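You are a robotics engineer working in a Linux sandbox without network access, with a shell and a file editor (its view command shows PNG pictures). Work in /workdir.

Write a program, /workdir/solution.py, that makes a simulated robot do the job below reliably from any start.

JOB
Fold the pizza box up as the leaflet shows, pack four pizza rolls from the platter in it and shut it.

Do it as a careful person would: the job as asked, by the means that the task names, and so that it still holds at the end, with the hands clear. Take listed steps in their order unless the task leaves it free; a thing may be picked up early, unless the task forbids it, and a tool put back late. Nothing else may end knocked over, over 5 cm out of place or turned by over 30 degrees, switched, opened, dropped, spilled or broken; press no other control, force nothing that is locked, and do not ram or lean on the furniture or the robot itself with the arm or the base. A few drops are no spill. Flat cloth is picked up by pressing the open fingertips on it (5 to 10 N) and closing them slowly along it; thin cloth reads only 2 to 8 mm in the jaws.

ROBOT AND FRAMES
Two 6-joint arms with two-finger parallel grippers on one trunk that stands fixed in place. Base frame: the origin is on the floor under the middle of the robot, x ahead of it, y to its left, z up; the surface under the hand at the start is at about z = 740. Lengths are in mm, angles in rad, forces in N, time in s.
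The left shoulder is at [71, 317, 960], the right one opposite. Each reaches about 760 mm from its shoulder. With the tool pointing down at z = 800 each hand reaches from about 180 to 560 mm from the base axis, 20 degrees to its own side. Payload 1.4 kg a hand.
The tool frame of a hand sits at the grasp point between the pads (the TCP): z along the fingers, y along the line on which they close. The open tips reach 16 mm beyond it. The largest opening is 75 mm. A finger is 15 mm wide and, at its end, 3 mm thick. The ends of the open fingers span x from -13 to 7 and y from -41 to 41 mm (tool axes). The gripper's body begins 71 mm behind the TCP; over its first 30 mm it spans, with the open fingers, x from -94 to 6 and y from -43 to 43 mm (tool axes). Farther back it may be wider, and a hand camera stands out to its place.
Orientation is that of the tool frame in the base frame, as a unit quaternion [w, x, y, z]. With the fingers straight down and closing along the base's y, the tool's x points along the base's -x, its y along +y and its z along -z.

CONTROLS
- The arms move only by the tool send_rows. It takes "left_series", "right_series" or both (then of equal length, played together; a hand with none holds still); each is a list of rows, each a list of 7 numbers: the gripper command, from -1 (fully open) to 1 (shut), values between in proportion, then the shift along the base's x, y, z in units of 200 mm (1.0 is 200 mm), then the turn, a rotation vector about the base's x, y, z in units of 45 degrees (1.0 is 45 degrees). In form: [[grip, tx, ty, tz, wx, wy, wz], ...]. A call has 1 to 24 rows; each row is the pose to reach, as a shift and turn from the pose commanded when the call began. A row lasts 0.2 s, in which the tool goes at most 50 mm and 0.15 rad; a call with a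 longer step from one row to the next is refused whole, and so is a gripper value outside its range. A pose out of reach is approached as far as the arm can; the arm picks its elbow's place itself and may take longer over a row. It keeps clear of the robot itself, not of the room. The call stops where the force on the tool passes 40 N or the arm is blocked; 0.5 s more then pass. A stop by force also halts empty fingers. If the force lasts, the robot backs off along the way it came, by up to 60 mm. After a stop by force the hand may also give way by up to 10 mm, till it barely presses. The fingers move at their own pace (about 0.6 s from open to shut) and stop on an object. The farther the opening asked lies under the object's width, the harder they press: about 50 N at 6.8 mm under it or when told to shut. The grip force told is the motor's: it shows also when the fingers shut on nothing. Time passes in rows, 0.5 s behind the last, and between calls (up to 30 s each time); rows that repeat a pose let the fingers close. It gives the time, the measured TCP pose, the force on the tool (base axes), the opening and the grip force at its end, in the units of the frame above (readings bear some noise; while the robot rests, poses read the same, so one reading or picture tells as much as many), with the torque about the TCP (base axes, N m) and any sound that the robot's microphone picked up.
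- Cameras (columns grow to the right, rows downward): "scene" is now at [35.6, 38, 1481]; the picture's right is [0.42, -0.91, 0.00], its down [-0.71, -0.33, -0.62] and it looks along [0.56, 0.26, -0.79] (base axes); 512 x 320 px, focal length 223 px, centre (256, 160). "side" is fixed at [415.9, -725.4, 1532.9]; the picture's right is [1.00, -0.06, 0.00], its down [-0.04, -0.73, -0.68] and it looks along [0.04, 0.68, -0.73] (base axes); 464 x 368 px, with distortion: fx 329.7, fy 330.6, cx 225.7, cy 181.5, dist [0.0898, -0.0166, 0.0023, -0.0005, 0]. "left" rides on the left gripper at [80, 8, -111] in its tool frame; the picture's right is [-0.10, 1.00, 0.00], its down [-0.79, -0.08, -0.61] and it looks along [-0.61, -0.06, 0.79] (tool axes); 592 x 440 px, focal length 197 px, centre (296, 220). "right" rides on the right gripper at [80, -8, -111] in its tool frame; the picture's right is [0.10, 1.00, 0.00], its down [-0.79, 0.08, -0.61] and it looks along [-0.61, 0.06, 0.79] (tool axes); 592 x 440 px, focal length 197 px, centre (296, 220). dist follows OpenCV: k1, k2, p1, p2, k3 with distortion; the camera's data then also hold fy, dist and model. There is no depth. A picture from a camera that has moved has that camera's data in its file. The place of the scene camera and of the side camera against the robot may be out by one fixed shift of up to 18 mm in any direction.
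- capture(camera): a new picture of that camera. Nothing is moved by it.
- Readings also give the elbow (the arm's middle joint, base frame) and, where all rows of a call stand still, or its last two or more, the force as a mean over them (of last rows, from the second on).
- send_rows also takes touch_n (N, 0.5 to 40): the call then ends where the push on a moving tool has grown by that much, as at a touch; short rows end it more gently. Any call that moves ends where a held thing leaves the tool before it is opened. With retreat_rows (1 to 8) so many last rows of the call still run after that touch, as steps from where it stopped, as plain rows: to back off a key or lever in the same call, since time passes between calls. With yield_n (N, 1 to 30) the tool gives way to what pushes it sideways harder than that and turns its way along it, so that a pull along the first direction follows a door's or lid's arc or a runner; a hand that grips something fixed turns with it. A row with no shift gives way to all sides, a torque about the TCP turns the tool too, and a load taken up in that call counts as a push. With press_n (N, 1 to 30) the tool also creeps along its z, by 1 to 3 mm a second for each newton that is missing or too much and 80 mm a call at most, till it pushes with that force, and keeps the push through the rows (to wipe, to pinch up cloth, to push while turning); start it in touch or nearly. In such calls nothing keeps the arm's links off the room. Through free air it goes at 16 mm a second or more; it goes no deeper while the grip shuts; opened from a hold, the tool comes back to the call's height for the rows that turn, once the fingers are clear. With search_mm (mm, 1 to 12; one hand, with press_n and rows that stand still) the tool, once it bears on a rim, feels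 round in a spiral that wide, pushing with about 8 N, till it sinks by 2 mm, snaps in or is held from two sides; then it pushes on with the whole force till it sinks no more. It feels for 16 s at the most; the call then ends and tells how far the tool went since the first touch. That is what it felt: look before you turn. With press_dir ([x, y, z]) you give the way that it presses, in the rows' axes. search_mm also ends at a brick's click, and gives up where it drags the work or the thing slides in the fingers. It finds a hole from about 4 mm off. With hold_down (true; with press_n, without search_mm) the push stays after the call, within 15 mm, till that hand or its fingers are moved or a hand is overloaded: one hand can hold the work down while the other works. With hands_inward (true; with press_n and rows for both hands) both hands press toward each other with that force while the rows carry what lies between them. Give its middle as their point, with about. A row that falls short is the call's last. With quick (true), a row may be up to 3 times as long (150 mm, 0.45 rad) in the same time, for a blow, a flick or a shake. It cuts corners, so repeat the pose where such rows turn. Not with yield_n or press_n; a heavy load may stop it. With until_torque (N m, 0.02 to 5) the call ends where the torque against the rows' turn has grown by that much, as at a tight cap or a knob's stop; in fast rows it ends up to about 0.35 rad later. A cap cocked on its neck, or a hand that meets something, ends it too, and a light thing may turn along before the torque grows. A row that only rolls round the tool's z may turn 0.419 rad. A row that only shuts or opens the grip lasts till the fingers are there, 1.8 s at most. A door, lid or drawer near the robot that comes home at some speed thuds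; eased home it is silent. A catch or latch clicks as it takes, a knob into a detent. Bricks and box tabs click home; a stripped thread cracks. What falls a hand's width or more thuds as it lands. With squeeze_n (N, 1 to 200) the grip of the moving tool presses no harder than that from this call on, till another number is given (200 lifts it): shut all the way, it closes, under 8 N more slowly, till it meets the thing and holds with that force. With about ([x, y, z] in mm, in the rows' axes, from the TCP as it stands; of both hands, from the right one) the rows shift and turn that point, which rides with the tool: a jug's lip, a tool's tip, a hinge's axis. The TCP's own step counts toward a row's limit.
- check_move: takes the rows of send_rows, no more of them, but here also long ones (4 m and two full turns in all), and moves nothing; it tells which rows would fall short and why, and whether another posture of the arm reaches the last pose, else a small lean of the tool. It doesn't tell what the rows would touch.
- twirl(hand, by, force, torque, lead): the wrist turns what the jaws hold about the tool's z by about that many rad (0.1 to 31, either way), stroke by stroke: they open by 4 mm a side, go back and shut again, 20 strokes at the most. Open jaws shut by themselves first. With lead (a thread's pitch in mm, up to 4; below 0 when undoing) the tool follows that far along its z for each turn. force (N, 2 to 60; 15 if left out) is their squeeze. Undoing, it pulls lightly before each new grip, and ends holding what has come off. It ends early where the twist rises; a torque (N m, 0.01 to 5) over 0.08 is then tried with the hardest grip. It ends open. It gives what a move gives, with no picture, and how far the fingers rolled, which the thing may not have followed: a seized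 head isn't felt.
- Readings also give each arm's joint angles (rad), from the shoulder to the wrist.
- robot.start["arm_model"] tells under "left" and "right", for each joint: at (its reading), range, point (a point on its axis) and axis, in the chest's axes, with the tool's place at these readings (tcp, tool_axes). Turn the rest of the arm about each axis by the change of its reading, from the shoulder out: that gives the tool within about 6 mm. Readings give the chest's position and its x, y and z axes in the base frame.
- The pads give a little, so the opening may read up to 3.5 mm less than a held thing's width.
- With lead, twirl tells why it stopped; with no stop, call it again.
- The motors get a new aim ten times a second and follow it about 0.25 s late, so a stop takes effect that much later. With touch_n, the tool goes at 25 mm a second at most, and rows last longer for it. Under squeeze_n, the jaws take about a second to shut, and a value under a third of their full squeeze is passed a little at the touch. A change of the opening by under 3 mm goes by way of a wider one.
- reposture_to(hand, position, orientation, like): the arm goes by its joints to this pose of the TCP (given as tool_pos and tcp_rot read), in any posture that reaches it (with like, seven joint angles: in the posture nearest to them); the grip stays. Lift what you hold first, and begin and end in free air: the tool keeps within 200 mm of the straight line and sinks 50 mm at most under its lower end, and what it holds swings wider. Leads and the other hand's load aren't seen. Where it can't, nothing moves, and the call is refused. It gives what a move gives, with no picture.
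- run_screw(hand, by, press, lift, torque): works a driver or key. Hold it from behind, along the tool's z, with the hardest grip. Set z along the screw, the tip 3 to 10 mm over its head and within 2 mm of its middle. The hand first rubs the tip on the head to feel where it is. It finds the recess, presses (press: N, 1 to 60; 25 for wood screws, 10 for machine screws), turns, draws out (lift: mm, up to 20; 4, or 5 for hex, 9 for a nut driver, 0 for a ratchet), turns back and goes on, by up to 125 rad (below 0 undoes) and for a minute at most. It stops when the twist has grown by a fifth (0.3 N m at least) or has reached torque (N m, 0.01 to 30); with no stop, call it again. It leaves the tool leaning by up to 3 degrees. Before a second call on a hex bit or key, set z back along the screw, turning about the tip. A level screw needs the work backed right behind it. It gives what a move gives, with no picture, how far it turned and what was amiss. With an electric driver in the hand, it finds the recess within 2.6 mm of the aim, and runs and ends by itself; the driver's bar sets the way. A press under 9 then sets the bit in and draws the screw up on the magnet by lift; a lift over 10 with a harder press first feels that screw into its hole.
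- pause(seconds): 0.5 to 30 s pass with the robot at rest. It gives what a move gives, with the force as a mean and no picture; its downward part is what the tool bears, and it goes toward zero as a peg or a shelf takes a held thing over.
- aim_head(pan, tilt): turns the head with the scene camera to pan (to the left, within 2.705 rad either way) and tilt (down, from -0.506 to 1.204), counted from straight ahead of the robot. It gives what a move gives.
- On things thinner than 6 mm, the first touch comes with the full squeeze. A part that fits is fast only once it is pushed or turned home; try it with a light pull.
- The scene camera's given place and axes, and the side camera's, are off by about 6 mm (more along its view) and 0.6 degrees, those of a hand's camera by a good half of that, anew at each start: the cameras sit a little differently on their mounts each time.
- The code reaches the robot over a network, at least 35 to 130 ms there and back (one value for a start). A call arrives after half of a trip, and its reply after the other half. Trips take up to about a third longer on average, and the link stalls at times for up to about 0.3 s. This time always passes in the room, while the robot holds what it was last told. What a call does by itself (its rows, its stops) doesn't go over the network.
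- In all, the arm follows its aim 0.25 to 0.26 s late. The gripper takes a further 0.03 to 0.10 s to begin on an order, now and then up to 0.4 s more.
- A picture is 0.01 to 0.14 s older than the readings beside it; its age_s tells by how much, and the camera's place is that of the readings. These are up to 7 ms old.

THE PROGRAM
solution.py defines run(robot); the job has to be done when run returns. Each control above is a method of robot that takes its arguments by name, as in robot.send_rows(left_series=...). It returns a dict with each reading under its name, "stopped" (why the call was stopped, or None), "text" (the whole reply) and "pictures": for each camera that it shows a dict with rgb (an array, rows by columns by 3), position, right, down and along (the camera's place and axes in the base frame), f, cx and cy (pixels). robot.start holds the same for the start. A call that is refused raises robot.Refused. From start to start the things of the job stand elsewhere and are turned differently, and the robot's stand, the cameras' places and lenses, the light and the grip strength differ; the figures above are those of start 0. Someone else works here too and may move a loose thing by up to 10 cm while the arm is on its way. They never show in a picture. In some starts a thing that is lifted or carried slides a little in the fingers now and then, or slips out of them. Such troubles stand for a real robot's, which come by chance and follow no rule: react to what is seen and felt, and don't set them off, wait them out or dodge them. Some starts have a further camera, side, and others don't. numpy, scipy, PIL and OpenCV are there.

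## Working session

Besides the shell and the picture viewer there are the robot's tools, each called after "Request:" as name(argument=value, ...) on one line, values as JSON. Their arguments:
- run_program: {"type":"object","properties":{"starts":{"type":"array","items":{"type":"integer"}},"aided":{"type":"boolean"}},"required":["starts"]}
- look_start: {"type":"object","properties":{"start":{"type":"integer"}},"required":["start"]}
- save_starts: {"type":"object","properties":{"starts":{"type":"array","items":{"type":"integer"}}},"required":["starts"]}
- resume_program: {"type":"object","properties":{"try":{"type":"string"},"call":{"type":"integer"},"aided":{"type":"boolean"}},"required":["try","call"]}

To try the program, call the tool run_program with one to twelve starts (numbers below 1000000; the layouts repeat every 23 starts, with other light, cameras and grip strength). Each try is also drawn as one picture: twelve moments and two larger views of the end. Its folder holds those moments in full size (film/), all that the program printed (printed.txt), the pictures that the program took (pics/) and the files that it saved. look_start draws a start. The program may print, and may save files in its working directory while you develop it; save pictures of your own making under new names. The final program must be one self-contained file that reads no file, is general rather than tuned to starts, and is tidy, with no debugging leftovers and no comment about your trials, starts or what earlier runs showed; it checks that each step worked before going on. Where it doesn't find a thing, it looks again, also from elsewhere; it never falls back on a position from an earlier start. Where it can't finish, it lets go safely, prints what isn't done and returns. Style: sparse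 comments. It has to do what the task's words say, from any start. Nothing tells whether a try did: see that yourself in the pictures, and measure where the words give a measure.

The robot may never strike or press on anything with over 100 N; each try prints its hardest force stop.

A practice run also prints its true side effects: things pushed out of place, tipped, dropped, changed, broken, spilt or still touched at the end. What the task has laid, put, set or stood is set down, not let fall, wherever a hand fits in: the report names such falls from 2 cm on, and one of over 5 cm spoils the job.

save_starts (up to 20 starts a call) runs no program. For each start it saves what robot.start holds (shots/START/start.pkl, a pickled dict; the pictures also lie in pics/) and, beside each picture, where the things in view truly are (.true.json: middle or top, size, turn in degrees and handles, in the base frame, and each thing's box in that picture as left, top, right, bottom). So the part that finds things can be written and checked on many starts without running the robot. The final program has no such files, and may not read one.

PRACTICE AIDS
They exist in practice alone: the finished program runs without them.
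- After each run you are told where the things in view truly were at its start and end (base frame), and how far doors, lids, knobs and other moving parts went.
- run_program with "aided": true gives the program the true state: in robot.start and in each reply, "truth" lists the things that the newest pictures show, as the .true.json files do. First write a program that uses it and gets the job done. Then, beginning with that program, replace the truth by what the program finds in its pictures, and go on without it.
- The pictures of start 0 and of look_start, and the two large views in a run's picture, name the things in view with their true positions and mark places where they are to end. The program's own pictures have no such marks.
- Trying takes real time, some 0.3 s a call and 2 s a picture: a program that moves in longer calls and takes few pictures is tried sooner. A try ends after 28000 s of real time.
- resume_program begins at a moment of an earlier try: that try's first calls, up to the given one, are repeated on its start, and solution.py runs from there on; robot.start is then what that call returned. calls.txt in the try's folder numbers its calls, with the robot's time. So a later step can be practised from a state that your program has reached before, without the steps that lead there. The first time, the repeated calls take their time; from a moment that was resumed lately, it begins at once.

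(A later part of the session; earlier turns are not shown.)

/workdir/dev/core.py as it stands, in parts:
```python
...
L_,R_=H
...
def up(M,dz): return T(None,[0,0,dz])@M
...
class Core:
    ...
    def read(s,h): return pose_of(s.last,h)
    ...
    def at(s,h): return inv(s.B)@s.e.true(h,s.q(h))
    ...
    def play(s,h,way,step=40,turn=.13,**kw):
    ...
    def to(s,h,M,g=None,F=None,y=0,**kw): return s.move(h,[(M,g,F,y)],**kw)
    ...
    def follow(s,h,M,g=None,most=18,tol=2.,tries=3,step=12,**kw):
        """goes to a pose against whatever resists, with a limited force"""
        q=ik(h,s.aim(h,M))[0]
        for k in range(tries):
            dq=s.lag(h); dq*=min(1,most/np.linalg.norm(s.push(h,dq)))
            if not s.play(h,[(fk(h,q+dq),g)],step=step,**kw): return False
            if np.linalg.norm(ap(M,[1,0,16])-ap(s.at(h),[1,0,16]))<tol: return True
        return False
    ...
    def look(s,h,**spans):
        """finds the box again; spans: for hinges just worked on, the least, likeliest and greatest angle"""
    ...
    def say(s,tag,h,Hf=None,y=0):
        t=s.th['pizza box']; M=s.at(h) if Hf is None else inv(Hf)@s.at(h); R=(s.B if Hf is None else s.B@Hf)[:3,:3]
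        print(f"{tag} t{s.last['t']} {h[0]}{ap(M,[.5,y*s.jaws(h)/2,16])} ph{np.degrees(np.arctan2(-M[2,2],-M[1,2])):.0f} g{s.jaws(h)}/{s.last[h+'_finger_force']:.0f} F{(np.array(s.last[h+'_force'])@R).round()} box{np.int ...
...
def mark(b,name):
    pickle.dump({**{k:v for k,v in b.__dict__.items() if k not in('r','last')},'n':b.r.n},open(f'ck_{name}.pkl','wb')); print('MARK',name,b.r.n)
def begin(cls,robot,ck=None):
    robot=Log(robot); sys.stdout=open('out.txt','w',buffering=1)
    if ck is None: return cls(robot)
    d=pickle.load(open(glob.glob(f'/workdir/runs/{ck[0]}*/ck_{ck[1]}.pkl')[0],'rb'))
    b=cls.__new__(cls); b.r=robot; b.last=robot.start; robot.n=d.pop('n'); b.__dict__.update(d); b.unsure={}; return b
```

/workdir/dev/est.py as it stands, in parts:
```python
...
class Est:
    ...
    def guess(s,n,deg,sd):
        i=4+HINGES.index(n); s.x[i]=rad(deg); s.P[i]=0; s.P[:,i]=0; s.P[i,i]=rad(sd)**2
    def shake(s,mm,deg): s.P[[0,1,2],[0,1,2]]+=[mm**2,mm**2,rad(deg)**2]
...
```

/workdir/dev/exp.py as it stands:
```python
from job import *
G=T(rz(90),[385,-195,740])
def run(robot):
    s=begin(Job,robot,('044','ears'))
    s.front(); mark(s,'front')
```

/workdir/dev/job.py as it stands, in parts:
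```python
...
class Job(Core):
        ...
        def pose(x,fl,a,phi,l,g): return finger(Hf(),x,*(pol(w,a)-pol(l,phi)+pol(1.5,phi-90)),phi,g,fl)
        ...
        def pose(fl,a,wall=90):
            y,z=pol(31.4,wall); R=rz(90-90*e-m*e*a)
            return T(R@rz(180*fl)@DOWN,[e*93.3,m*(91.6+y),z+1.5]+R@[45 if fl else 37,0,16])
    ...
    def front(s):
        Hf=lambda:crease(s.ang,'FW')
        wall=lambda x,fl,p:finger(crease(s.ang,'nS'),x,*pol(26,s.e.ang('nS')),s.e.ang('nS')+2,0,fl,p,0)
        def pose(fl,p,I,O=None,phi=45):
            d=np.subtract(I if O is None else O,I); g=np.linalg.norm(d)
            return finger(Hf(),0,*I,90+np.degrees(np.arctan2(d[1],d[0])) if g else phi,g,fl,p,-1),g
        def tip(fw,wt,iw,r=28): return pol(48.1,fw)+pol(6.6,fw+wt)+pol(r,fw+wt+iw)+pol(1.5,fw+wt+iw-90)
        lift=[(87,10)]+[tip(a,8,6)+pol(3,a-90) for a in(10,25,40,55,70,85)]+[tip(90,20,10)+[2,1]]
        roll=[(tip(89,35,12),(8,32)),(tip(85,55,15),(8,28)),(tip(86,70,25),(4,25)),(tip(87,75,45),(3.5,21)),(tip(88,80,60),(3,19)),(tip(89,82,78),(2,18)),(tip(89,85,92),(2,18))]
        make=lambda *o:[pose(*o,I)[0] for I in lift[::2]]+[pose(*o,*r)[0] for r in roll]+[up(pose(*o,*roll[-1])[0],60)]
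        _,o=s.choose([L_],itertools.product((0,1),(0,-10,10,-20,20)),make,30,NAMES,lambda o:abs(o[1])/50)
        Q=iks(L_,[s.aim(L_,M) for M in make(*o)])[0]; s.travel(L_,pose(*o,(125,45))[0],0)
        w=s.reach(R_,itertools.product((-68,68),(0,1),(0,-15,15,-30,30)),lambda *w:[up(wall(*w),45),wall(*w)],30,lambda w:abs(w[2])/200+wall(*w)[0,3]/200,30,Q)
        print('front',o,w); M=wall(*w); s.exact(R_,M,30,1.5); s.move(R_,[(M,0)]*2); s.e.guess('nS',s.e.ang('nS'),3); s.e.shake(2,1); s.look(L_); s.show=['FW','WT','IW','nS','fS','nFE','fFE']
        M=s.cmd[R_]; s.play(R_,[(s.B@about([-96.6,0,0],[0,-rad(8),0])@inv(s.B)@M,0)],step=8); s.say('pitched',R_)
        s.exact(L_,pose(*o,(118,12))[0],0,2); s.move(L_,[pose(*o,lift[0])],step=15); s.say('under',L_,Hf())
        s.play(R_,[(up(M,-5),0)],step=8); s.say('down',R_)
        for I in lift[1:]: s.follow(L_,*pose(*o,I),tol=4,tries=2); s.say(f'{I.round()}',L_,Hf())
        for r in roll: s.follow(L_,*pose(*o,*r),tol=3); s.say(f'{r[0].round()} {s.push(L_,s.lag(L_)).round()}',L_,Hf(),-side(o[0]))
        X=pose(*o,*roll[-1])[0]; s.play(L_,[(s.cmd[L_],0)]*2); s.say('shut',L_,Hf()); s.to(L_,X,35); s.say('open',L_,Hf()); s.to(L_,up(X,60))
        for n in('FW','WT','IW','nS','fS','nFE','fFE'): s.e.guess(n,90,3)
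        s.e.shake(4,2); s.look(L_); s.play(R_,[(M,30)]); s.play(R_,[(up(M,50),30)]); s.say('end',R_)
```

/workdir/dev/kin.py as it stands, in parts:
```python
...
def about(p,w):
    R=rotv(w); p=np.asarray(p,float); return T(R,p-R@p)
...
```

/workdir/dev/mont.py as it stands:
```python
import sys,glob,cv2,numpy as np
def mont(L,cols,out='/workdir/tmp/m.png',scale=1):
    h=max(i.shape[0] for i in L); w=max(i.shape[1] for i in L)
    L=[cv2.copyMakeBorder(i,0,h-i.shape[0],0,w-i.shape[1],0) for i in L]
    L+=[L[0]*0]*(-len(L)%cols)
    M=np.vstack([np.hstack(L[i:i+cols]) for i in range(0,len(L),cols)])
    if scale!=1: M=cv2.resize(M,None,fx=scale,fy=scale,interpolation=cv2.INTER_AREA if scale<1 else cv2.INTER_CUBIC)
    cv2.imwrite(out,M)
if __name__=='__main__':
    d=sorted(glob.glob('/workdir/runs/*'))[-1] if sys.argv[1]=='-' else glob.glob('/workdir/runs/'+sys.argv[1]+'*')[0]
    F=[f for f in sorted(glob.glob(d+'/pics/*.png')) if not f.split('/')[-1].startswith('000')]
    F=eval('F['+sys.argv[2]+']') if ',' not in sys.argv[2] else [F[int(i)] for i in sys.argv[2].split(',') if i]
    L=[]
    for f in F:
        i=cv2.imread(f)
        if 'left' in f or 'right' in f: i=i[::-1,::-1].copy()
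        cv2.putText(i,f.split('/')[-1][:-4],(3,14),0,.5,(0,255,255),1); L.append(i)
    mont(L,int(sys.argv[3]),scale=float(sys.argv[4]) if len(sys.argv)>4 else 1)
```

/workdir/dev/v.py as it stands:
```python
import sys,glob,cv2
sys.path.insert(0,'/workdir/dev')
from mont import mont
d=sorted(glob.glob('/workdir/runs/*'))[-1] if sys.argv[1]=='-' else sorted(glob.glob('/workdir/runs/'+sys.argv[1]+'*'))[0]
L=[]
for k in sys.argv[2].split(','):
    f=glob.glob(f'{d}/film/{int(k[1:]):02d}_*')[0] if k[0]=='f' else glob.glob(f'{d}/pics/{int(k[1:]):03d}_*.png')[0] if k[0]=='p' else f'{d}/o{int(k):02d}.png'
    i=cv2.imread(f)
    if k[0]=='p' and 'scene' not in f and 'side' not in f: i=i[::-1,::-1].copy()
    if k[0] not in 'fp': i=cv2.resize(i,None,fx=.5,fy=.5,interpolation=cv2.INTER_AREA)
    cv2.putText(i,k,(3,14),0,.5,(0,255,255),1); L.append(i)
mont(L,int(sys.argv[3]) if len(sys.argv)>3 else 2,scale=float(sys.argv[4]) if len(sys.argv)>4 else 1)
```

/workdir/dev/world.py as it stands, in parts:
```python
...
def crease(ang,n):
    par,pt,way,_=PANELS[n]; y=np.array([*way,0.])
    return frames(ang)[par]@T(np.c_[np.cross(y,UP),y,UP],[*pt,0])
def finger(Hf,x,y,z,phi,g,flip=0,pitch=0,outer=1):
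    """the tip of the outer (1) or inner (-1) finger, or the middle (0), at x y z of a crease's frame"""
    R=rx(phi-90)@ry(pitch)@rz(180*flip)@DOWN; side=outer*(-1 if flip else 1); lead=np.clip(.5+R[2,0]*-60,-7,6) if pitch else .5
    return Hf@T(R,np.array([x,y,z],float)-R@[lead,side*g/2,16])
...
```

Request:
resume_program(try="044_start58", call=160, aided=true)

```text
start 58: the program ran to its end; ended at 301 s after 51 calls; force stops 0; side effects: none; picture: runs/046_start58/film.png
truly, at the start (base frame, mm): pizza box middle [390.0, -195.0, 741.0], turned -178.0 degrees; pizza roll middle [379.0, 193.0, 754.0], turned -41.0 degrees; pizza box inside top [390.0, -197.0, 743.0], turned -178.0 degrees; pizza roll middle [506.0, 207.0, 754.0], turned -161.0 degrees; pizza roll middle [441.0, 264.0, 754.0], turned 119.0 degrees; pizza roll middle [444.0, 136.0, 754.0], turned 39.0 degrees; pizza box right front ear middle [270.0, -76.0, 741.0], turned to -0.0 degrees (shut 90.0, open 0.0); pizza box right side middle [274.0, -199.0, 741.0], turned to 0.0 degrees (shut 90.0, open 0.0); pizza box front wall middle [386.0, -74.0, 741.0], turned to -0.0 degrees (shut 90.0, open 0.0); pizza box wall top middle [385.0, -47.0, 741.0], turned to -0.0 degrees (shut 90.0, open 0.0); pizza box inner wall middle [384.0, -20.0, 741.0], turned to 0.0 degrees (shut 90.0, open 0.0); platter middle [443.0, 200.0, 745.0], turned -41.0 degrees; pizza box right back ear middle [278.0, -319.0, 741.0], turned to 0.0 degrees (shut 90.0, open 0.0); pizza box left front ear middle [501.0, -69.0, 741.0], turned to -0.0 degrees (shut 90.0, open 0.0); pizza box back wall middle [394.0, -316.0, 741.0], turned to -0.0 degrees (shut 90.0, open 0.0); pizza box left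 side middle [505.0, -192.0, 741.0], turned to 0.0 degrees (shut 90.0, open 0.0)
truly, at the end (base frame, mm): pizza box middle [388.0, -191.0, 741.0], turned -178.0 degrees; pizza roll middle [379.0, 193.0, 754.0], turned -41.0 degrees; pizza box inside top [388.0, -192.0, 743.0], turned -178.0 degrees; pizza roll middle [506.0, 207.0, 754.0], turned -161.0 degrees; pizza roll middle [441.0, 264.0, 754.0], turned 119.0 degrees; pizza roll middle [444.0, 136.0, 754.0], turned 39.0 degrees; pizza box right back ear middle [323.0, -295.0, 769.0], turned to 71.5 degrees (shut 90.0, open 0.0); pizza box right side middle [293.0, -195.0, 765.0], turned to 82.5 degrees (shut 90.0, open 0.0); pizza box inner wall middle [383.0, -85.0, 798.0], turned to 56.4 degrees (shut 90.0, open 0.0); pizza box back wall middle [393.0, -311.0, 741.0], turned to 0.0 degrees (shut 90.0, open 0.0); pizza box right front ear middle [318.0, -100.0, 769.0], turned to 88.8 degrees (shut 90.0, open 0.0); pizza box wall top middle [382.0, -65.0, 783.0], turned to 40.8 degrees (shut 90.0, open 0.0); pizza box front wall middle [383.0, -79.0, 761.0], turned to 51.8 degrees (shut 90.0, open 0.0); pizza box left side middle [482.0, -187.0, 765.0], turned to 82.0 degrees (shut 90.0, open 0.0); pizza box left front ear middle [449.0, -94.0, 769.0], turned to 88.1 degrees (shut 90.0, open 0.0); pizza box left back ear middle [460.0, -284.0, 769.0], turned to 83.9 degrees (shut 90.0, open 0.0)
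truly, parts that move: pizza box right front ear turns from 90 (shut) to 0 (open) degrees: -0 at the start, -0.7 to 160.5 on the way, 88.8 at the end; pizza box right side turns from 90 (shut) to 0 (open) degrees: 0 at the start, 0 to 91.3 on the way, 82.5 at the end; pizza box front wall turns from 90 (shut) to 0 (open) degrees: -0 at the start, -1.3 to 90.8 on the way, 51.8 at the end; pizza box wall top turns from 90 (shut) to 0 (open) degrees: -0 at the start, -0.1 to 77.3 on the way, 40.8 at the end; pizza box inner wall turns from 90 (shut) to 0 (open) degrees: 0 at the start, 0 to 98.7 on the way, 56.4 at the end; pizza box right back ear turns from 90 (shut) to 0 (open) degrees: 0 at the start, 0 to 161.4 on the way, 71.5 at the end; pizza box left front ear turns from 90 (shut) to 0 (open) degrees: -0 at the start, -4.8 to 159 on the way, 88.1 at the end; pizza box back wall turns from 90 (shut) to 0 (open) degrees: -0 at the start, -0.7 to 7.3 on the way, 0 at the end
```

```bash
cd /workdir; dev/o
```

```text
front (0, 0) (-68, 1, 0)
  look 34 l [247, 238, 223] (276, 0.83, 2.3) hand [-1.4  0.1 -0.2] box [ 2.4 -0.8 -0.7] nBE:85/65 
pitched t256.0 r[-73.   93.3  31.5] ph86 g2.2/52 F[0. 4. 2.] box[ 380 -197  755],2,8 nS=86 nFE=84 fFE=84
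under t258.0 l[-1.  87.5 11.5] ph45 g0.0/35 F[-4.  2.  2.] box[ 380 -197  755],2,8 nS=86 fFE=84 nFE=84
down t259.1 r[-69.9  93.1  27.9] ph87 g2.2/52 F[-4.  0.  6.] box[ 381 -196  744],2,1 IW=4 WT=4 nS=88 FW=9 fFE=84 nFE=84
[80. 17.] t260.6 l[ 1.8 86.4 12.1] ph46 g0.0/35 F[-1.  5. -2.] box[ 382 -197  743],1,1 IW=5 WT=5 nS=87 FW=9 fFE=84 nFE=84
[73. 38.] t261.8 l[ 2.8 73.3 37.9] ph45 g0.0/35 F[-2.  5.  0.] box[ 382 -198  742],1,1 IW=10 WT=11 nS=87 FW=21 fFE=84 nFE=84
[61. 55.] t263.6 l[-1.  57.7 57.7] ph45 g0.0/34 F[ 3.  1. -1.] box[ 382 -198  743],1,1 IW=7 WT=8 nS=88 FW=38 fFE=84 nFE=84
[44. 69.] t265.4 l[-2.7 44.2 68.5] ph45 g0.0/35 F[-2.  3. -1.] box[ 382 -198  744],1,1 IW=6 WT=8 nS=88 FW=50 fFE=84 nFE=85
[25. 78.] t267.2 l[-1.  22.3 81.9] ph44 g0.0/35 F[ 7. -1. -2.] box[ 383 -198  742],1,0 IW=6 WT=7 nS=87 FW=68 fFE=85 nFE=87
[ 4. 82.] t268.1 l[ 0.2  3.6 84.8] ph44 g0.0/35 F[-5.  5.  2.] box[ 383 -198  742],1,0 IW=6 WT=7 nS=87 FW=81 fFE=88 nFE=89 fS=81
[-13.  80.] t269.1 l[  0.1 -12.7  83.9] ph45 g0.0/35 F[-3.  4.  2.] box[ 383 -199  742],1,0 IW=7 WT=9 FW=91 nS=87 fFE=91 nFE=90 fS=81
[-22.  74.] [-3.  0. -5.] t271.9 l[  1.8 -24.9  81.3] ph34 g51.8/1 F[-0.  3.  5.] box[ 384 -200  742],0,0 WT=18 IW=13 FW=91 nS=87 fFE=92 nFE=96 fS=81
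[-26.  65.] [-1.  1. -7.] t274.7 l[  0.9 -27.6  68.7] ph42 g50.3/2 F[1. 1. 7.] box[ 384 -201  741],0,0 WT=36 IW=12 FW=91 nS=87 nFE=96 fFE=95 fS=81
[-31.  52.] [ 0.  1. -8.] t276.5 l[  0.5 -32.9  52. ] ph52 g44.0/3 F[-0.  1.  7.] box[ 384 -201  741],0,0 WT=69 FW=91 IW=13 nFE=95 fFE=98 nS=87 fS=85
[-29.  39.] [  0.   0. -11.] t279.1 l[  0.9 -31.9  42.1] ph61 g37.4/3 F[ 5. -3.  9.] box[ 384 -201  741],0,0 WT=75 FW=91 IW=31 nFE=96 fFE=98 nS=87 fS=88
[-25.  30.] [ 3. -0.  0.] t282.1 l[ -7.9 -15.3  15.6] ph72 g29.6/1 F[ 6. -9. -2.] box[ 379 -192  744],3,1 FW=88 IW=89 WT=73 nFE=89 fFE=90 nS=88 fS=88
[-17.  24.] [ 0. -1.  1.] t284.8 l[ -1.7 -11.5  20.1] ph75 g20.4/3 F[-10.   8.   0.] box[ 385 -189  747],2,3 FW=89 IW=93 WT=72 nFE=90 fFE=90 nS=88 fS=88
[-9. 21.] [-0. -1.  2.] t287.7 l[-0.8 -9.  18. ] ph76 g16.3/32 F[-2. -4. -2.] box[ 386 -190  747],3,3 FW=89 IW=99 WT=73 nFE=90 fFE=90 nS=88 fS=88
shut t288.6 l[-0.7 -0.7 15.6] ph76 g15.5/52 F[-2. -4. -2.] box[ 386 -189  747],3,3 FW=89 IW=99 WT=73 nFE=90 fFE=90 nS=88 fS=88
open t289.9 l[-0.3 -8.1 19.8] ph74 g34.8/0 F[ 2. -2.  0.] box[ 386 -189  743],3,1 IW=83 FW=88 WT=59 nFE=89 fFE=89 nS=86 fS=86
  look 35 l [38, 48, 50, 10, 22, -13, 38] (85, 0.62, 13.1) hand [-0.1 -2.4  0.1] box [ 13.5 -14.8   1.8] IW:90/56 nBE:85/66 WT:90/41 FW:90/52 nS:81/85 nFE:93/89 fS:89/82 LOST
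  choose -2.31 left (0, 1, 35) 0.2 -4
  look 36 l [126, 127, 116] (152, 0.8, 3.2) hand [-1.3 -1.1 -2.2] box [0.9 5.2 1. ] nBE:85/66 IW:90/56 WT:90/41 FW:90/52 fS:87/82 
end t300.9 r[-72.1 101.   75.6] ph87 g30.0/0 F[ 1. -1. -2.] box[ 388 -191  741],2,0 nS=82 IW=56 nFE=89 WT=41 FW=52 fS=82 fFE=88
MARK front 211
```

```bash
cd /workdir; python3 - <<'E'
p='dev/job.py'; s=open(p).read()
s=s.replace(",(tip(88,80,60),(3,19)),(tip(89,82,78),(2,18)),(tip(89,85,92),(2,18))]",",(tip(88,80,60),(3,22)),((-16,22),(4,22))]")
s=s.replace("""        X=pose(*o,*roll[-1])[0]; s.play(L_,[(s.cmd[L_],0)]*2); s.say('shut',L_,Hf()); s.to(L_,X,35)""","""        X=pose(*o,(-8,20),(1.5,20))[0]; s.follow(L_,X,20)
        for g in(16,12.5,9,5.5,0): s.play(L_,[(s.cmd[L_],g)]*2); s.say(f'shut{g}',L_,Hf())
        s.to(L_,X,35)""")
s=s.replace("for r in roll: s.follow(L_,*pose(*o,*r),tol=3);","for r in roll: s.follow(L_,*pose(*o,*r),tol=3,most=14);")
open(p,'w').write(s)
E
python3 dev/v.py 046 f8,f9,f10,f11 2
```

```text
(no output)
```

Request:
resume_program(try="044_start58", call=160, aided=true)

```text
start 58: the program crashed; ended at 287 s after 41 calls; force stops 0; side effects: pizza box front is still touched; pizza box inner is still touched; pizza box right side is still touched; pizza box right back ear is still touched; picture: runs/047_start58/film.png
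truly, at the start (base frame, mm): pizza box middle [390.0, -195.0, 741.0], turned -178.0 degrees; pizza roll middle [379.0, 193.0, 754.0], turned -41.0 degrees; pizza box inside top [390.0, -197.0, 743.0], turned -178.0 degrees; pizza roll middle [506.0, 207.0, 754.0], turned -161.0 degrees; pizza roll middle [441.0, 264.0, 754.0], turned 119.0 degrees; pizza roll middle [444.0, 136.0, 754.0], turned 39.0 degrees; pizza box right front ear middle [270.0, -76.0, 741.0], turned to -0.0 degrees (shut 90.0, open 0.0); pizza box right side middle [274.0, -199.0, 741.0], turned to 0.0 degrees (shut 90.0, open 0.0); pizza box front wall middle [386.0, -74.0, 741.0], turned to -0.0 degrees (shut 90.0, open 0.0); pizza box wall top middle [385.0, -47.0, 741.0], turned to -0.0 degrees (shut 90.0, open 0.0); pizza box inner wall middle [384.0, -20.0, 741.0], turned to 0.0 degrees (shut 90.0, open 0.0); platter middle [443.0, 200.0, 745.0], turned -41.0 degrees; pizza box right back ear middle [278.0, -319.0, 741.0], turned to 0.0 degrees (shut 90.0, open 0.0); pizza box left front ear middle [501.0, -69.0, 741.0], turned to -0.0 degrees (shut 90.0, open 0.0); pizza box back wall middle [394.0, -316.0, 741.0], turned to -0.0 degrees (shut 90.0, open 0.0); pizza box left side middle [505.0, -192.0, 741.0], turned to 0.0 degrees (shut 90.0, open 0.0)
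truly, at the end (base frame, mm): pizza box middle [382.0, -186.0, 747.0], turned -177.0 degrees; pizza roll middle [379.0, 193.0, 754.0], turned -41.0 degrees; pizza box inside top [382.0, -188.0, 748.0], turned -177.0 degrees; pizza roll middle [506.0, 207.0, 754.0], turned -161.0 degrees; pizza roll middle [441.0, 264.0, 754.0], turned 119.0 degrees; pizza roll middle [444.0, 136.0, 754.0], turned 39.0 degrees; pizza box inner wall middle [377.0, -103.0, 776.0], turned to 84.5 degrees (shut 90.0, open 0.0); pizza box front wall middle [377.0, -90.0, 774.0], turned to 88.6 degrees (shut 90.0, open 0.0); pizza box wall top middle [376.0, -94.0, 798.0], turned to 81.4 degrees (shut 90.0, open 0.0); pizza box right back ear middle [319.0, -293.0, 767.0], turned to 69.7 degrees (shut 90.0, open 0.0); pizza box right front ear middle [314.0, -97.0, 773.0], turned to 89.6 degrees (shut 90.0, open 0.0); pizza box left front ear middle [440.0, -91.0, 776.0], turned to 89.6 degrees (shut 90.0, open 0.0); pizza box right side middle [289.0, -191.0, 769.0], turned to 88.4 degrees (shut 90.0, open 0.0); pizza box back wall middle [387.0, -307.0, 744.0], turned to 2.1 degrees (shut 90.0, open 0.0); pizza box left side middle [473.0, -183.0, 773.0], turned to 88.6 degrees (shut 90.0, open 0.0); pizza box left back ear middle [451.0, -280.0, 770.0], turned to 83.9 degrees (shut 90.0, open 0.0)
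truly, parts that move: pizza box right front ear turns from 90 (shut) to 0 (open) degrees: -0 at the start, -0 to 98 on the way, 89.6 at the end; pizza box right side turns from 90 (shut) to 0 (open) degrees: 0 at the start, 0 to 88.7 on the way, 88.4 at the end; pizza box front wall turns from 90 (shut) to 0 (open) degrees: -0 at the start, -0.5 to 90.9 on the way, 88.6 at the end; pizza box wall top turns from 90 (shut) to 0 (open) degrees: -0 at the start, -0 to 85.4 on the way, 81.4 at the end; pizza box inner wall turns from 90 (shut) to 0 (open) degrees: 0 at the start, 0 to 84.5 on the way, 84.5 at the end; pizza box right back ear turns from 90 (shut) to 0 (open) degrees: 0 at the start, 0 to 84.9 on the way, 69.7 at the end; pizza box left front ear turns from 90 (shut) to 0 (open) degrees: -0 at the start, -0 to 98.5 on the way, 89.6 at the end; pizza box back wall turns from 90 (shut) to 0 (open) degrees: -0 at the start, -0 to 7.2 on the way, 2.1 at the end
Traceback (most recent call last):
  File "/workdir/dev/exp.py", line 5, in run
    s.front(); mark(s,'front')
    ~~~~~~~^^
  File "/workdir/dev/job.py", line 123, in front
    for r in roll: s.follow(L_,*pose(*o,*r),tol=3,most=14); s.say(f'{r[0].round()} {s.push(L_,s.lag(L_)).round()}',L_,Hf(),-side(o[0]))
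                                                                     ^^^^^^^^^^
AttributeError: 'tuple' object has no attribute 'round'. Did you mean: 'count'?
```

```bash
cd /workdir; dev/o - 22
```

```text
front (0, -20) (-68, 1, 0)
  look 34 l [230, 225, 210] (257, 0.83, 2.1) hand [ 0.1 -1.1  0.3] box [ 1.   1.1 -0.6] nBE:84/70 
pitched t255.6 r[-73.4  92.5  30.4] ph87 g2.2/52 F[2. 0. 1.] box[ 380 -197  754],2,7 nS=87 nFE=84 fFE=84
under t257.6 l[ 4.7 88.5 13.6] ph45 g0.0/35 F[-4.  3.  4.] box[ 380 -197  754],2,7 nS=87 fFE=84 nFE=84
down t258.6 r[-69.9  92.6  26.4] ph87 g2.2/52 F[-2.  2.  8.] box[ 380 -196  743],2,1 IW=4 WT=4 nS=88 FW=9 fFE=84 nFE=84
[80. 17.] t260.2 l[ 6.5 88.2 13.3] ph47 g0.0/35 F[-1.  5. -3.] box[ 381 -197  742],2,0 IW=4 WT=4 nS=87 FW=8 fFE=84 nFE=84
[73. 38.] t262.2 l[ 8.1 75.3 39.2] ph45 g0.0/35 F[ 3.  6. -1.] box[ 382 -198  742],1,0 IW=10 WT=11 nS=87 FW=19 fFE=84 nFE=84
[61. 55.] t263.9 l[ 1.7 57.9 58.6] ph44 g0.0/35 F[ 1.  1. -2.] box[ 381 -198  743],1,1 IW=7 WT=8 nS=88 FW=37 nFE=84 fFE=84
[44. 69.] t265.7 l[ 2.5 44.5 69.8] ph45 g0.0/35 F[ 4.  0. -1.] box[ 382 -199  742],1,0 IW=7 WT=8 nS=87 FW=49 nFE=85 fFE=84
[25. 78.] t266.7 l[ 3.6 25.2 82. ] ph44 g0.0/35 F[-4.  5. -1.] box[ 382 -199  742],1,0 IW=6 WT=8 nS=87 FW=65 nFE=87 fFE=84
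[ 4. 82.] t268.8 l[ 8.   0.8 90.2] ph44 g0.0/35 F[-4.  4.  1.] box[ 382 -199  742],1,0 IW=6 WT=7 nS=87 FW=82 fFE=88 nFE=89 fS=81
[-13.  80.] t270.5 l[  7.1 -13.7  86.1] ph44 g0.0/35 F[-3.  5.  2.] box[ 382 -199  742],1,0 IW=7 WT=8 nS=87 FW=90 fFE=91 nFE=90 fS=81
[-22.  74.] [-4. -0. -5.] t273.3 l[  7.4 -22.4  80.9] ph34 g51.8/0 F[-0.  3.  5.] box[ 383 -200  741],1,0 WT=16 IW=12 FW=91 nS=87 fFE=92 nFE=95 fS=81
[-26.  65.] [-0.  1. -6.] t275.9 l[  6.4 -25.5  70. ] ph41 g50.3/2 F[2. 0. 6.] box[ 383 -200  741],1,0 WT=32 IW=11 FW=91 nS=87 fFE=94 nFE=97 fS=81
[-31.  52.] [-2. -0. -9.] t277.6 l[  5.7 -31.3  54.9] ph52 g43.7/2 F[-2.  5.  9.] box[ 383 -200  741],1,0 WT=65 FW=91 IW=13 nS=87 fFE=98 nFE=98 fS=84
[-29.  39.] [ -3.  -2. -13.] t280.2 l[  5.6 -32.2  45.1] ph61 g38.1/2 F[-1.  2. 12.] box[ 383 -200  741],1,0 WT=80 FW=91 IW=22 fFE=98 nS=88 nFE=95 fS=89
[-25.  30.] [4. 1. 1.] t283.3 l[ -6.  -13.9  16.5] ph77 g29.2/2 F[  4. -10.  -3.] box[ 376 -190  744],4,1 FW=89 IW=79 WT=85 nFE=90 fFE=90 nS=89 fS=89
    ~~~~~~~^^
  File "/workdir/dev/job.py", line 123, in front
    for r in roll: s.follow(L_,*pose(*o,*r),tol=3,most=14); s.say(f'{r[0].round()} {s.push(L_,s.lag(L_)).round()}',L_,Hf(),-side(o[0]))
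                                                                     ^^^^^^^^^^
AttributeError: 'tuple' object has no attribute 'round'. Did you mean: 'count'?
```

View /workdir/tmp/m.png

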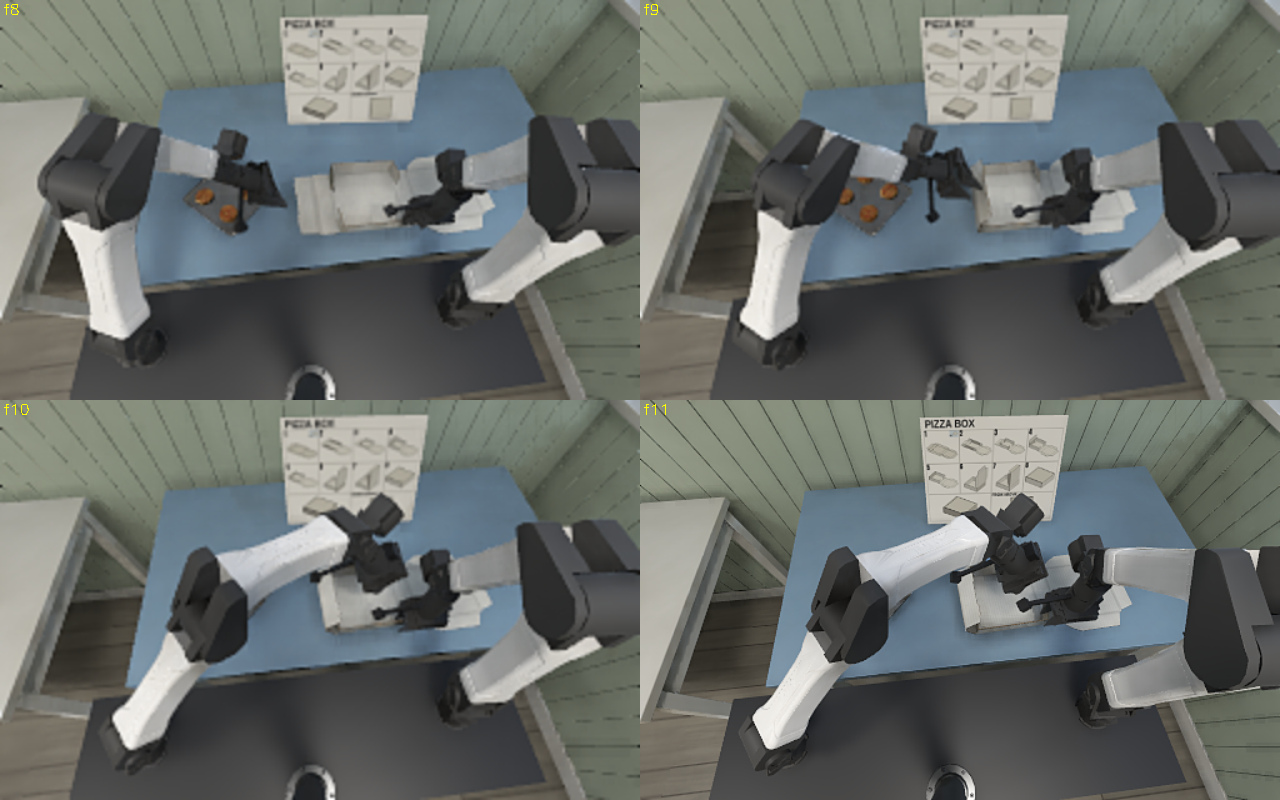

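```bash
cd /workdir; python3 - <<'E'
p='dev/job.py'; s=open(p).read()
s=s.replace(",(tip(88,80,60),(3,22)),((-16,22),(4,22))]",",((-24,24),(4,15)),((-16,15),(4,15))]").replace("r[0].round()","np.round(r[0])").replace("pose(*o,(-8,20),(1.5,20))","pose(*o,(-8,14),(1.5,14))")
open(p,'w').write(s)
E
```

```text
(no output)
```

Request:
resume_program(try="044_start58", call=160, aided=true)

```text
start 58: the program ran to its end; ended at 308 s after 56 calls; force stops 0; side effects: none; picture: runs/048_start58/film.png
truly, at the start (base frame, mm): pizza box middle [390.0, -195.0, 741.0], turned -178.0 degrees; pizza roll middle [379.0, 193.0, 754.0], turned -41.0 degrees; pizza box inside top [390.0, -197.0, 743.0], turned -178.0 degrees; pizza roll middle [506.0, 207.0, 754.0], turned -161.0 degrees; pizza roll middle [441.0, 264.0, 754.0], turned 119.0 degrees; pizza roll middle [444.0, 136.0, 754.0], turned 39.0 degrees; pizza box right front ear middle [270.0, -76.0, 741.0], turned to -0.0 degrees (shut 90.0, open 0.0); pizza box right side middle [274.0, -199.0, 741.0], turned to 0.0 degrees (shut 90.0, open 0.0); pizza box front wall middle [386.0, -74.0, 741.0], turned to -0.0 degrees (shut 90.0, open 0.0); pizza box wall top middle [385.0, -47.0, 741.0], turned to -0.0 degrees (shut 90.0, open 0.0); pizza box inner wall middle [384.0, -20.0, 741.0], turned to 0.0 degrees (shut 90.0, open 0.0); platter middle [443.0, 200.0, 745.0], turned -41.0 degrees; pizza box right back ear middle [278.0, -319.0, 741.0], turned to 0.0 degrees (shut 90.0, open 0.0); pizza box left front ear middle [501.0, -69.0, 741.0], turned to -0.0 degrees (shut 90.0, open 0.0); pizza box back wall middle [394.0, -316.0, 741.0], turned to -0.0 degrees (shut 90.0, open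 0.0); pizza box left side middle [505.0, -192.0, 741.0], turned to 0.0 degrees (shut 90.0, open 0.0)
truly, at the end (base frame, mm): pizza box middle [382.0, -194.0, 742.0], turned -178.0 degrees; pizza roll middle [379.0, 193.0, 754.0], turned -41.0 degrees; pizza box inside top [382.0, -196.0, 743.0], turned -178.0 degrees; pizza roll middle [506.0, 207.0, 754.0], turned -161.0 degrees; pizza roll middle [441.0, 264.0, 754.0], turned 119.0 degrees; pizza box right back ear middle [317.0, -298.0, 768.0], turned to 71.5 degrees (shut 90.0, open 0.0); pizza box right side middle [288.0, -197.0, 766.0], turned to 83.9 degrees (shut 90.0, open 0.0); pizza box inner wall middle [378.0, -91.0, 794.0], turned to 61.9 degrees (shut 90.0, open 0.0); pizza box back wall middle [386.0, -315.0, 741.0], turned to -0.0 degrees (shut 90.0, open 0.0); pizza box right front ear middle [313.0, -103.0, 769.0], turned to 88.6 degrees (shut 90.0, open 0.0); pizza box front wall middle [378.0, -83.0, 761.0], turned to 51.9 degrees (shut 90.0, open 0.0); pizza box left side middle [476.0, -191.0, 765.0], turned to 82.0 degrees (shut 90.0, open 0.0); pizza box left back ear middle [453.0, -288.0, 769.0], turned to 83.9 degrees (shut 90.0, open 0.0); pizza box right lid wing middle [284.0, -437.0, 742.0], turned to 0.5 degrees (shut 90.0, open 0.0); pizza box lid middle [390.0, -430.0, 741.0], turned to 0.0 degrees (shut 90.0, open 0.0); pizza box left lid wing middle [496.0, -430.0, 742.0], turned to 0.3 degrees (shut 90.0, open 0.0)
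truly, parts that move: pizza box right front ear turns from 90 (shut) to 0 (open) degrees: -0 at the start, -0 to 97.8 on the way, 88.6 at the end; pizza box right side turns from 90 (shut) to 0 (open) degrees: 0 at the start, 0 to 88.3 on the way, 83.9 at the end; pizza box front wall turns from 90 (shut) to 0 (open) degrees: -0 at the start, -0.5 to 90.9 on the way, 51.9 at the end; pizza box wall top turns from 90 (shut) to 0 (open) degrees: -0 at the start, -0 to 81.5 on the way, 45.7 at the end; pizza box inner wall turns from 90 (shut) to 0 (open) degrees: 0 at the start, 0 to 109.4 on the way, 61.9 at the end; pizza box right back ear turns from 90 (shut) to 0 (open) degrees: 0 at the start, 0 to 84.9 on the way, 71.5 at the end; pizza box left front ear turns from 90 (shut) to 0 (open) degrees: -0 at the start, -0 to 98.4 on the way, 87.6 at the end; pizza box back wall turns from 90 (shut) to 0 (open) degrees: -0 at the start, -0 to 7.5 on the way, -0 at the end
```

```bash
cd /workdir; dev/o - 18
```

```text
[-22.  74.] [-2.  0. -4.] t272.8 l[  7.7 -21.9  79.6] ph34 g51.8/1 F[1. 2. 3.] box[ 384 -200  741],1,0 WT=18 IW=12 FW=91 nS=87 fFE=92 nFE=96 fS=81
[-26.  65.] [-1.  1. -6.] t275.9 l[  6.2 -27.3  71.3] ph41 g50.3/1 F[1. 2. 7.] box[ 384 -200  741],1,0 WT=32 IW=12 FW=91 nS=87 nFE=98 fFE=94 fS=81
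[-31.  52.] [ 1.  1. -7.] t278.5 l[  6.1 -33.6  55.7] ph52 g43.7/2 F[ 2. -1.  6.] box[ 384 -200  741],1,0 WT=64 IW=13 FW=91 nS=87 nFE=95 fFE=98 fS=84
[-29.  39.] [ 1.  0. -9.] t281.3 l[  5.4 -31.5  41.4] ph62 g38.5/2 F[-1. -1.  8.] box[ 384 -200  741],1,0 WT=81 FW=89 IW=27 nFE=93 fFE=96 nS=88 fS=89
[-24  24] [ 4.  1. -3.] t284.1 l[ -1.1 -17.   14.7] ph74 g29.6/2 F[-2. -0.  3.] box[ 381 -196  742],2,1 FW=88 IW=83 WT=81 nFE=90 fFE=90 nS=88 fS=88
[-16  15] [ 4. -2. -3.] t287.1 l[ -0.  -15.   15.3] ph90 g20.0/2 F[ 1. -7.  2.] box[ 380 -194  743],3,1 IW=86 FW=89 WT=80 nFE=90 fFE=90 nS=88 fS=88
   > 291.2 ['stopped in row 2 (left hand): the held thing left the tool; the commanded pose is now the measured one']
shut16 t291.2 l[ 4.3 -8.9 15.9] ph88 g16.3/3 F[-0. -1.  0.] box[ 382 -196  743],2,1 IW=96 FW=89 WT=74 nFE=90 fFE=90 nS=88 fS=88
shut12.5 t292.9 l[ 4.1 -8.  15.4] ph89 g13.3/5 F[-0. -2.  1.] box[ 382 -197  743],2,1 IW=102 FW=89 WT=71 nFE=90 fFE=90 nS=88 fS=88
shut9 t294.1 l[ 3.8 -7.3 15.4] ph89 g10.0/6 F[-2.  2. -0.] box[ 382 -197  742],1,1 IW=109 FW=90 WT=70 nFE=90 fFE=90 nS=88 fS=88
shut5.5 t295.3 l[ 3.9 -6.9 15.5] ph89 g8.9/24 F[-2.  1.  0.] box[ 382 -197  742],1,1 IW=109 FW=90 WT=71 nFE=90 fFE=90 nS=88 fS=88
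shut0 t296.3 l[ 3.8 -6.8 15.6] ph89 g8.5/52 F[-1.  2. -0.] box[ 382 -197  743],1,1 IW=109 FW=90 WT=71 nFE=90 fFE=90 nS=88 fS=88
open t297.6 l[ 5.1 -7.5 17.5] ph89 g34.8/1 F[-0. -0.  1.] box[ 381 -196  742],2,0 FW=88 IW=92 WT=66 nFE=89 fFE=89 nS=88 fS=88
  look 35 l [12, 12, 14, 32, -24, -22, -24] (116, 0.45, 16.1) hand [  6.  -10.3  -0.1] box [16.3 33.2  1.4] IW:92/62 nBE:85/66 WT:93/46 FW:95/52 nS:83/87 fS:89/82 LOST
  choose -2.14 left (0, 1, 35) 0.22 -2
  look 36 l [129, 124, 117] (150, 0.79, 2.0) hand [-0.6 -0.5 -1.1] box [-0.4  1.4  0.9] nBE:84/66 IW:90/62 WT:90/46 FW:90/52 fS:87/82 
end t308.1 r[-68.4  92.6  80. ] ph87 g30.0/0 F[-1. -4. -2.] box[ 382 -194  742],2,0 nS=84 IW=62 nFE=89 WT=46 FW=52 fS=82
MARK front 216
```

```bash
cd /workdir; python3 - <<'E'
p='dev/job.py'; s=open(p).read()
i=s.index("        X=pose(*o,(-8,14),(1.5,14))[0]")
s=s[:i]+'''        X=pose(*o,(-8,14),(1.5,14))[0]; s.follow(L_,X,20); s.o=o; s.M=M
    def seat(s,z=14,N=30,turn=16):
        Hf=lambda:crease(s.ang,'FW'); o=s.o; M=s.M; X=finger(Hf(),0,-3.3,z,90,0,*o,0)
        s.play(L_,[(s.cmd[L_],12)]*2); s.say('shut',L_,Hf())
        if z>15: s.follow(L_,X,12)
        s.play(L_,[(s.cmd[L_],0)]*2,squeeze_n=N); s.say('shut',L_,Hf()); A=s.at(L_)
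        for a in np.arange(4,turn+1,4):
            Y=Hf()@about([0,1.5,48],[rad(a),0,0])@inv(Hf())@A; s.to(L_,Y,0,[0,0,-a*.6]); s.say(f'roll{a}',L_,Hf())
        s.to(L_,s.at(L_),35,squeeze_n=200); s.say('open',L_,Hf()); s.to(L_,up(X,60)); s.say('up',L_,Hf())
        for n in('FW','WT','IW','nS','fS','nFE','fFE'): s.e.guess(n,90,3)
        s.e.shake(4,2); s.look(L_); s.play(R_,[(M,30)]); s.play(R_,[(up(M,50),30)]); s.say('end',R_)
'''
open(p,'w').write(s)
open('dev/exp.py','w').write('''from job import *
G=T(rz(90),[385,-195,740])
def run(robot):
    s=begin(Job,robot,('044','ears'))
    s.front(); mark(s,'front'); s.seat(28,30,24); mark(s,'seat')
''')
E
```

```text
(no output)
```

Request:
resume_program(try="044_start58", call=160, aided=true)

```text
start 58: the program ran to its end; ended at 306 s after 59 calls; force stops 0; side effects: none; picture: runs/049_start58/film.png
truly, at the start (base frame, mm): pizza box middle [390.0, -195.0, 741.0], turned -178.0 degrees; pizza roll middle [379.0, 193.0, 754.0], turned -41.0 degrees; pizza box inside top [390.0, -197.0, 743.0], turned -178.0 degrees; pizza roll middle [506.0, 207.0, 754.0], turned -161.0 degrees; pizza roll middle [441.0, 264.0, 754.0], turned 119.0 degrees; pizza roll middle [444.0, 136.0, 754.0], turned 39.0 degrees; pizza box right front ear middle [270.0, -76.0, 741.0], turned to -0.0 degrees (shut 90.0, open 0.0); pizza box right side middle [274.0, -199.0, 741.0], turned to 0.0 degrees (shut 90.0, open 0.0); pizza box front wall middle [386.0, -74.0, 741.0], turned to -0.0 degrees (shut 90.0, open 0.0); pizza box wall top middle [385.0, -47.0, 741.0], turned to -0.0 degrees (shut 90.0, open 0.0); pizza box inner wall middle [384.0, -20.0, 741.0], turned to 0.0 degrees (shut 90.0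, open 0.0); platter middle [443.0, 200.0, 745.0], turned -41.0 degrees; pizza box right back ear middle [278.0, -319.0, 741.0], turned to 0.0 degrees (shut 90.0, open 0.0); pizza box left front ear middle [501.0, -69.0, 741.0], turned to -0.0 degrees (shut 90.0, open 0.0); pizza box back wall middle [394.0, -316.0, 741.0], turned to -0.0 degrees (shut 90.0, open 0.0); pizza box left side middle [505.0, -192.0, 741.0], turned to 0.0 degrees (shut 90.0, open 0.0)
truly, at the end (base frame, mm): pizza box middle [378.0, -195.0, 741.0], turned -177.0 degrees; pizza roll middle [379.0, 193.0, 754.0], turned -41.0 degrees; pizza box inside top [378.0, -197.0, 743.0], turned -177.0 degrees; pizza roll middle [506.0, 207.0, 754.0], turned -161.0 degrees; pizza roll middle [441.0, 264.0, 754.0], turned 119.0 degrees; pizza roll middle [444.0, 136.0, 754.0], turned 39.0 degrees; pizza box wall top middle [373.0, -102.0, 790.0], turned to 79.5 degrees (shut 90.0, open 0.0); pizza box inner wall middle [374.0, -106.0, 767.0], turned to 99.5 degrees (shut 90.0, open 0.0); pizza box front wall middle [373.0, -98.0, 766.0], turned to 89.5 degrees (shut 90.0, open 0.0); pizza box right back ear middle [317.0, -300.0, 766.0], turned to 71.7 degrees (shut 90.0, open 0.0); pizza box right side middle [286.0, -200.0, 766.0], turned to 88.5 degrees (shut 90.0, open 0.0); pizza box right front ear middle [311.0, -105.0, 766.0], turned to 89.9 degrees (shut 90.0, open 0.0); pizza box left side middle [470.0, -190.0, 766.0], turned to 88.9 degrees (shut 90.0, open 0.0); pizza box back wall middle [384.0, -316.0, 741.0], turned to 0.0 degrees (shut 90.0, open 0.0); pizza box left back ear middle [448.0, -288.0, 766.0], turned to 83.9 degrees (shut 90.0, open 0.0); pizza box right lid wing middle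 [285.0, -440.0, 742.0], turned to 0.8 degrees (shut 90.0, open 0.0)
truly, parts that move: pizza box right front ear turns from 90 (shut) to 0 (open) degrees: -0 at the start, -0 to 97.5 on the way, 89.9 at the end; pizza box right side turns from 90 (shut) to 0 (open) degrees: 0 at the start, 0 to 90.4 on the way, 88.5 at the end; pizza box front wall turns from 90 (shut) to 0 (open) degrees: -0 at the start, -0.5 to 90.8 on the way, 89.5 at the end; pizza box wall top turns from 90 (shut) to 0 (open) degrees: -0 at the start, -0 to 85 on the way, 79.5 at the end; pizza box inner wall turns from 90 (shut) to 0 (open) degrees: 0 at the start, 0 to 108.8 on the way, 99.5 at the end; pizza box right back ear turns from 90 (shut) to 0 (open) degrees: 0 at the start, 0 to 84.9 on the way, 71.7 at the end; pizza box left front ear turns from 90 (shut) to 0 (open) degrees: -0 at the start, -0 to 98.7 on the way, 89.6 at the end; pizza box back wall turns from 90 (shut) to 0 (open) degrees: -0 at the start, -0 to 8 on the way, 0 at the end
/workdir/dev/core.py:66: RuntimeWarning: divide by zero encountered in scalar divide
  dq=s.lag(h); dq*=min(1,most/np.linalg.norm(s.push(h,dq)))
```

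```bash
cd /workdir; dev/o - 22
```

```text
[-31.  52.] [ 0.  0. -7.] t279.1 l[  5.8 -32.4  54.5] ph52 g44.0/2 F[-2.  1.  9.] box[ 384 -200  741],1,0 WT=66 IW=13 FW=91 nS=87 fFE=99 nFE=95 fS=85
[-29.  39.] [  0.  -0. -10.] t281.7 l[  6.8 -31.3  43.4] ph61 g37.4/2 F[ 1. -1.  9.] box[ 384 -200  741],1,0 WT=82 FW=91 IW=23 fFE=98 nFE=95 nS=88 fS=89
[-24  24] [ 4.  1. -2.] t284.5 l[ -1.2 -17.5  14.8] ph74 g30.0/2 F[ 4. -8.  1.] box[ 381 -196  743],3,1 FW=89 IW=80 WT=85 nFE=90 fFE=90 nS=89 fS=89
   > 285.7 ['stopped in row 3 (left hand): the held thing left the tool; the commanded pose is now the measured one']
[-16  15] [0. 0. 0.] t285.7 l[ -2.8 -18.6  17.6] ph81 g20.4/2 F[ 2. -5.  0.] box[ 378 -194  742],3,0 IW=80 FW=89 WT=84 nFE=90 fFE=90 nS=89 fS=89
MARK front 203
   > 289.5 ['stopped in row 2 (left hand): the held thing left the tool; the commanded pose is now the measured one']
shut t289.5 l[ 5.6 -7.9 18.5] ph89 g12.6/3 F[ 1. -2.  1.] box[ 384 -197  744],2,1 IW=105 FW=90 WT=70 nFE=90 fFE=90 nS=88 fS=88
shut t293.7 l[ 4.2 -0.2 31. ] ph90 g8.9/31 F[-0. -0. -2.] box[ 384 -190  752],2,4 IW=109 FW=90 WT=71 nFE=90 fFE=90 nS=90 fS=88
roll4 t294.5 l[ 3.  -1.9 28.8] ph93 g8.9/30 F[ 5. -4.  1.] box[ 384 -191  751],2,4 IW=107 FW=90 WT=73 nFE=90 fFE=90 nS=90 fS=88
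roll8 t295.8 l[ 3.1 -4.3 25.5] ph96 g9.6/31 F[-1.  4.  3.] box[ 384 -194  749],1,3 IW=104 FW=90 WT=76 nFE=90 fFE=90 nS=90 fS=89
REACH left -0.03
   > 297.2 ['heard: click, click']
roll12 t297.2 l[ 2.1 -7.7 22. ] ph98 g10.7/33 F[0. 4. 5.] box[ 383 -198  746],1,2 IW=101 FW=90 WT=80 nFE=90 fFE=90 nS=90 fS=89
roll16 t298.5 l[ 0.6 -7.3 21.7] ph100 g11.8/33 F[2. 3. 7.] box[ 382 -198  746],1,2 IW=100 FW=90 WT=80 nFE=90 fFE=90 nS=90 fS=89
roll20 t299.8 l[-3.9 -5.2 19.6] ph101 g12.6/32 F[2. 2. 8.] box[ 380 -196  745],2,2 IW=100 FW=90 WT=80 nFE=90 fFE=90 nS=90 fS=89
roll24 t301.1 l[-8.2 -2.9 16.6] ph103 g13.7/31 F[ 1.  2. 12.] box[ 377 -195  744],3,2 IW=100 FW=90 WT=80 nFE=90 fFE=90 nS=90 fS=89
open t302.1 l[-8.4  1.2 11.8] ph104 g34.8/0 F[ 1.  2. -3.] box[ 378 -195  742],3,1 FW=90 IW=100 WT=80 nFE=90 fFE=90 nS=88 fS=89
up t303.1 l[ 14.  -12.8  88. ] ph93 g34.8/0 F[-2.  2. -1.] box[ 378 -195  743],3,1 WT=80 nS=88 IW=100 FW=90 fFE=90 nFE=90 fS=89
  look 35 l [111, 111, 123] (170, 0.74, 13.0) hand [-1.5  1.  -8.2] box [-14.5  13.    2.3] nBE:84/72 WT:90/80 IW:90/100 FW:94/90 nFE:95/90 
end t306.0 r[-80.6  78.8  80.4] ph87 g30.0/0 F[ 1. -1. -2.] box[ 378 -195  741],3,0 WT=80 IW=100 FW=90 nS=88 nFE=90 fS=89
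MARK seat 219
/workdir/dev/core.py:66: RuntimeWarning: divide by zero encountered in scalar divide
  dq=s.lag(h); dq*=min(1,most/np.linalg.norm(s.push(h,dq)))
```

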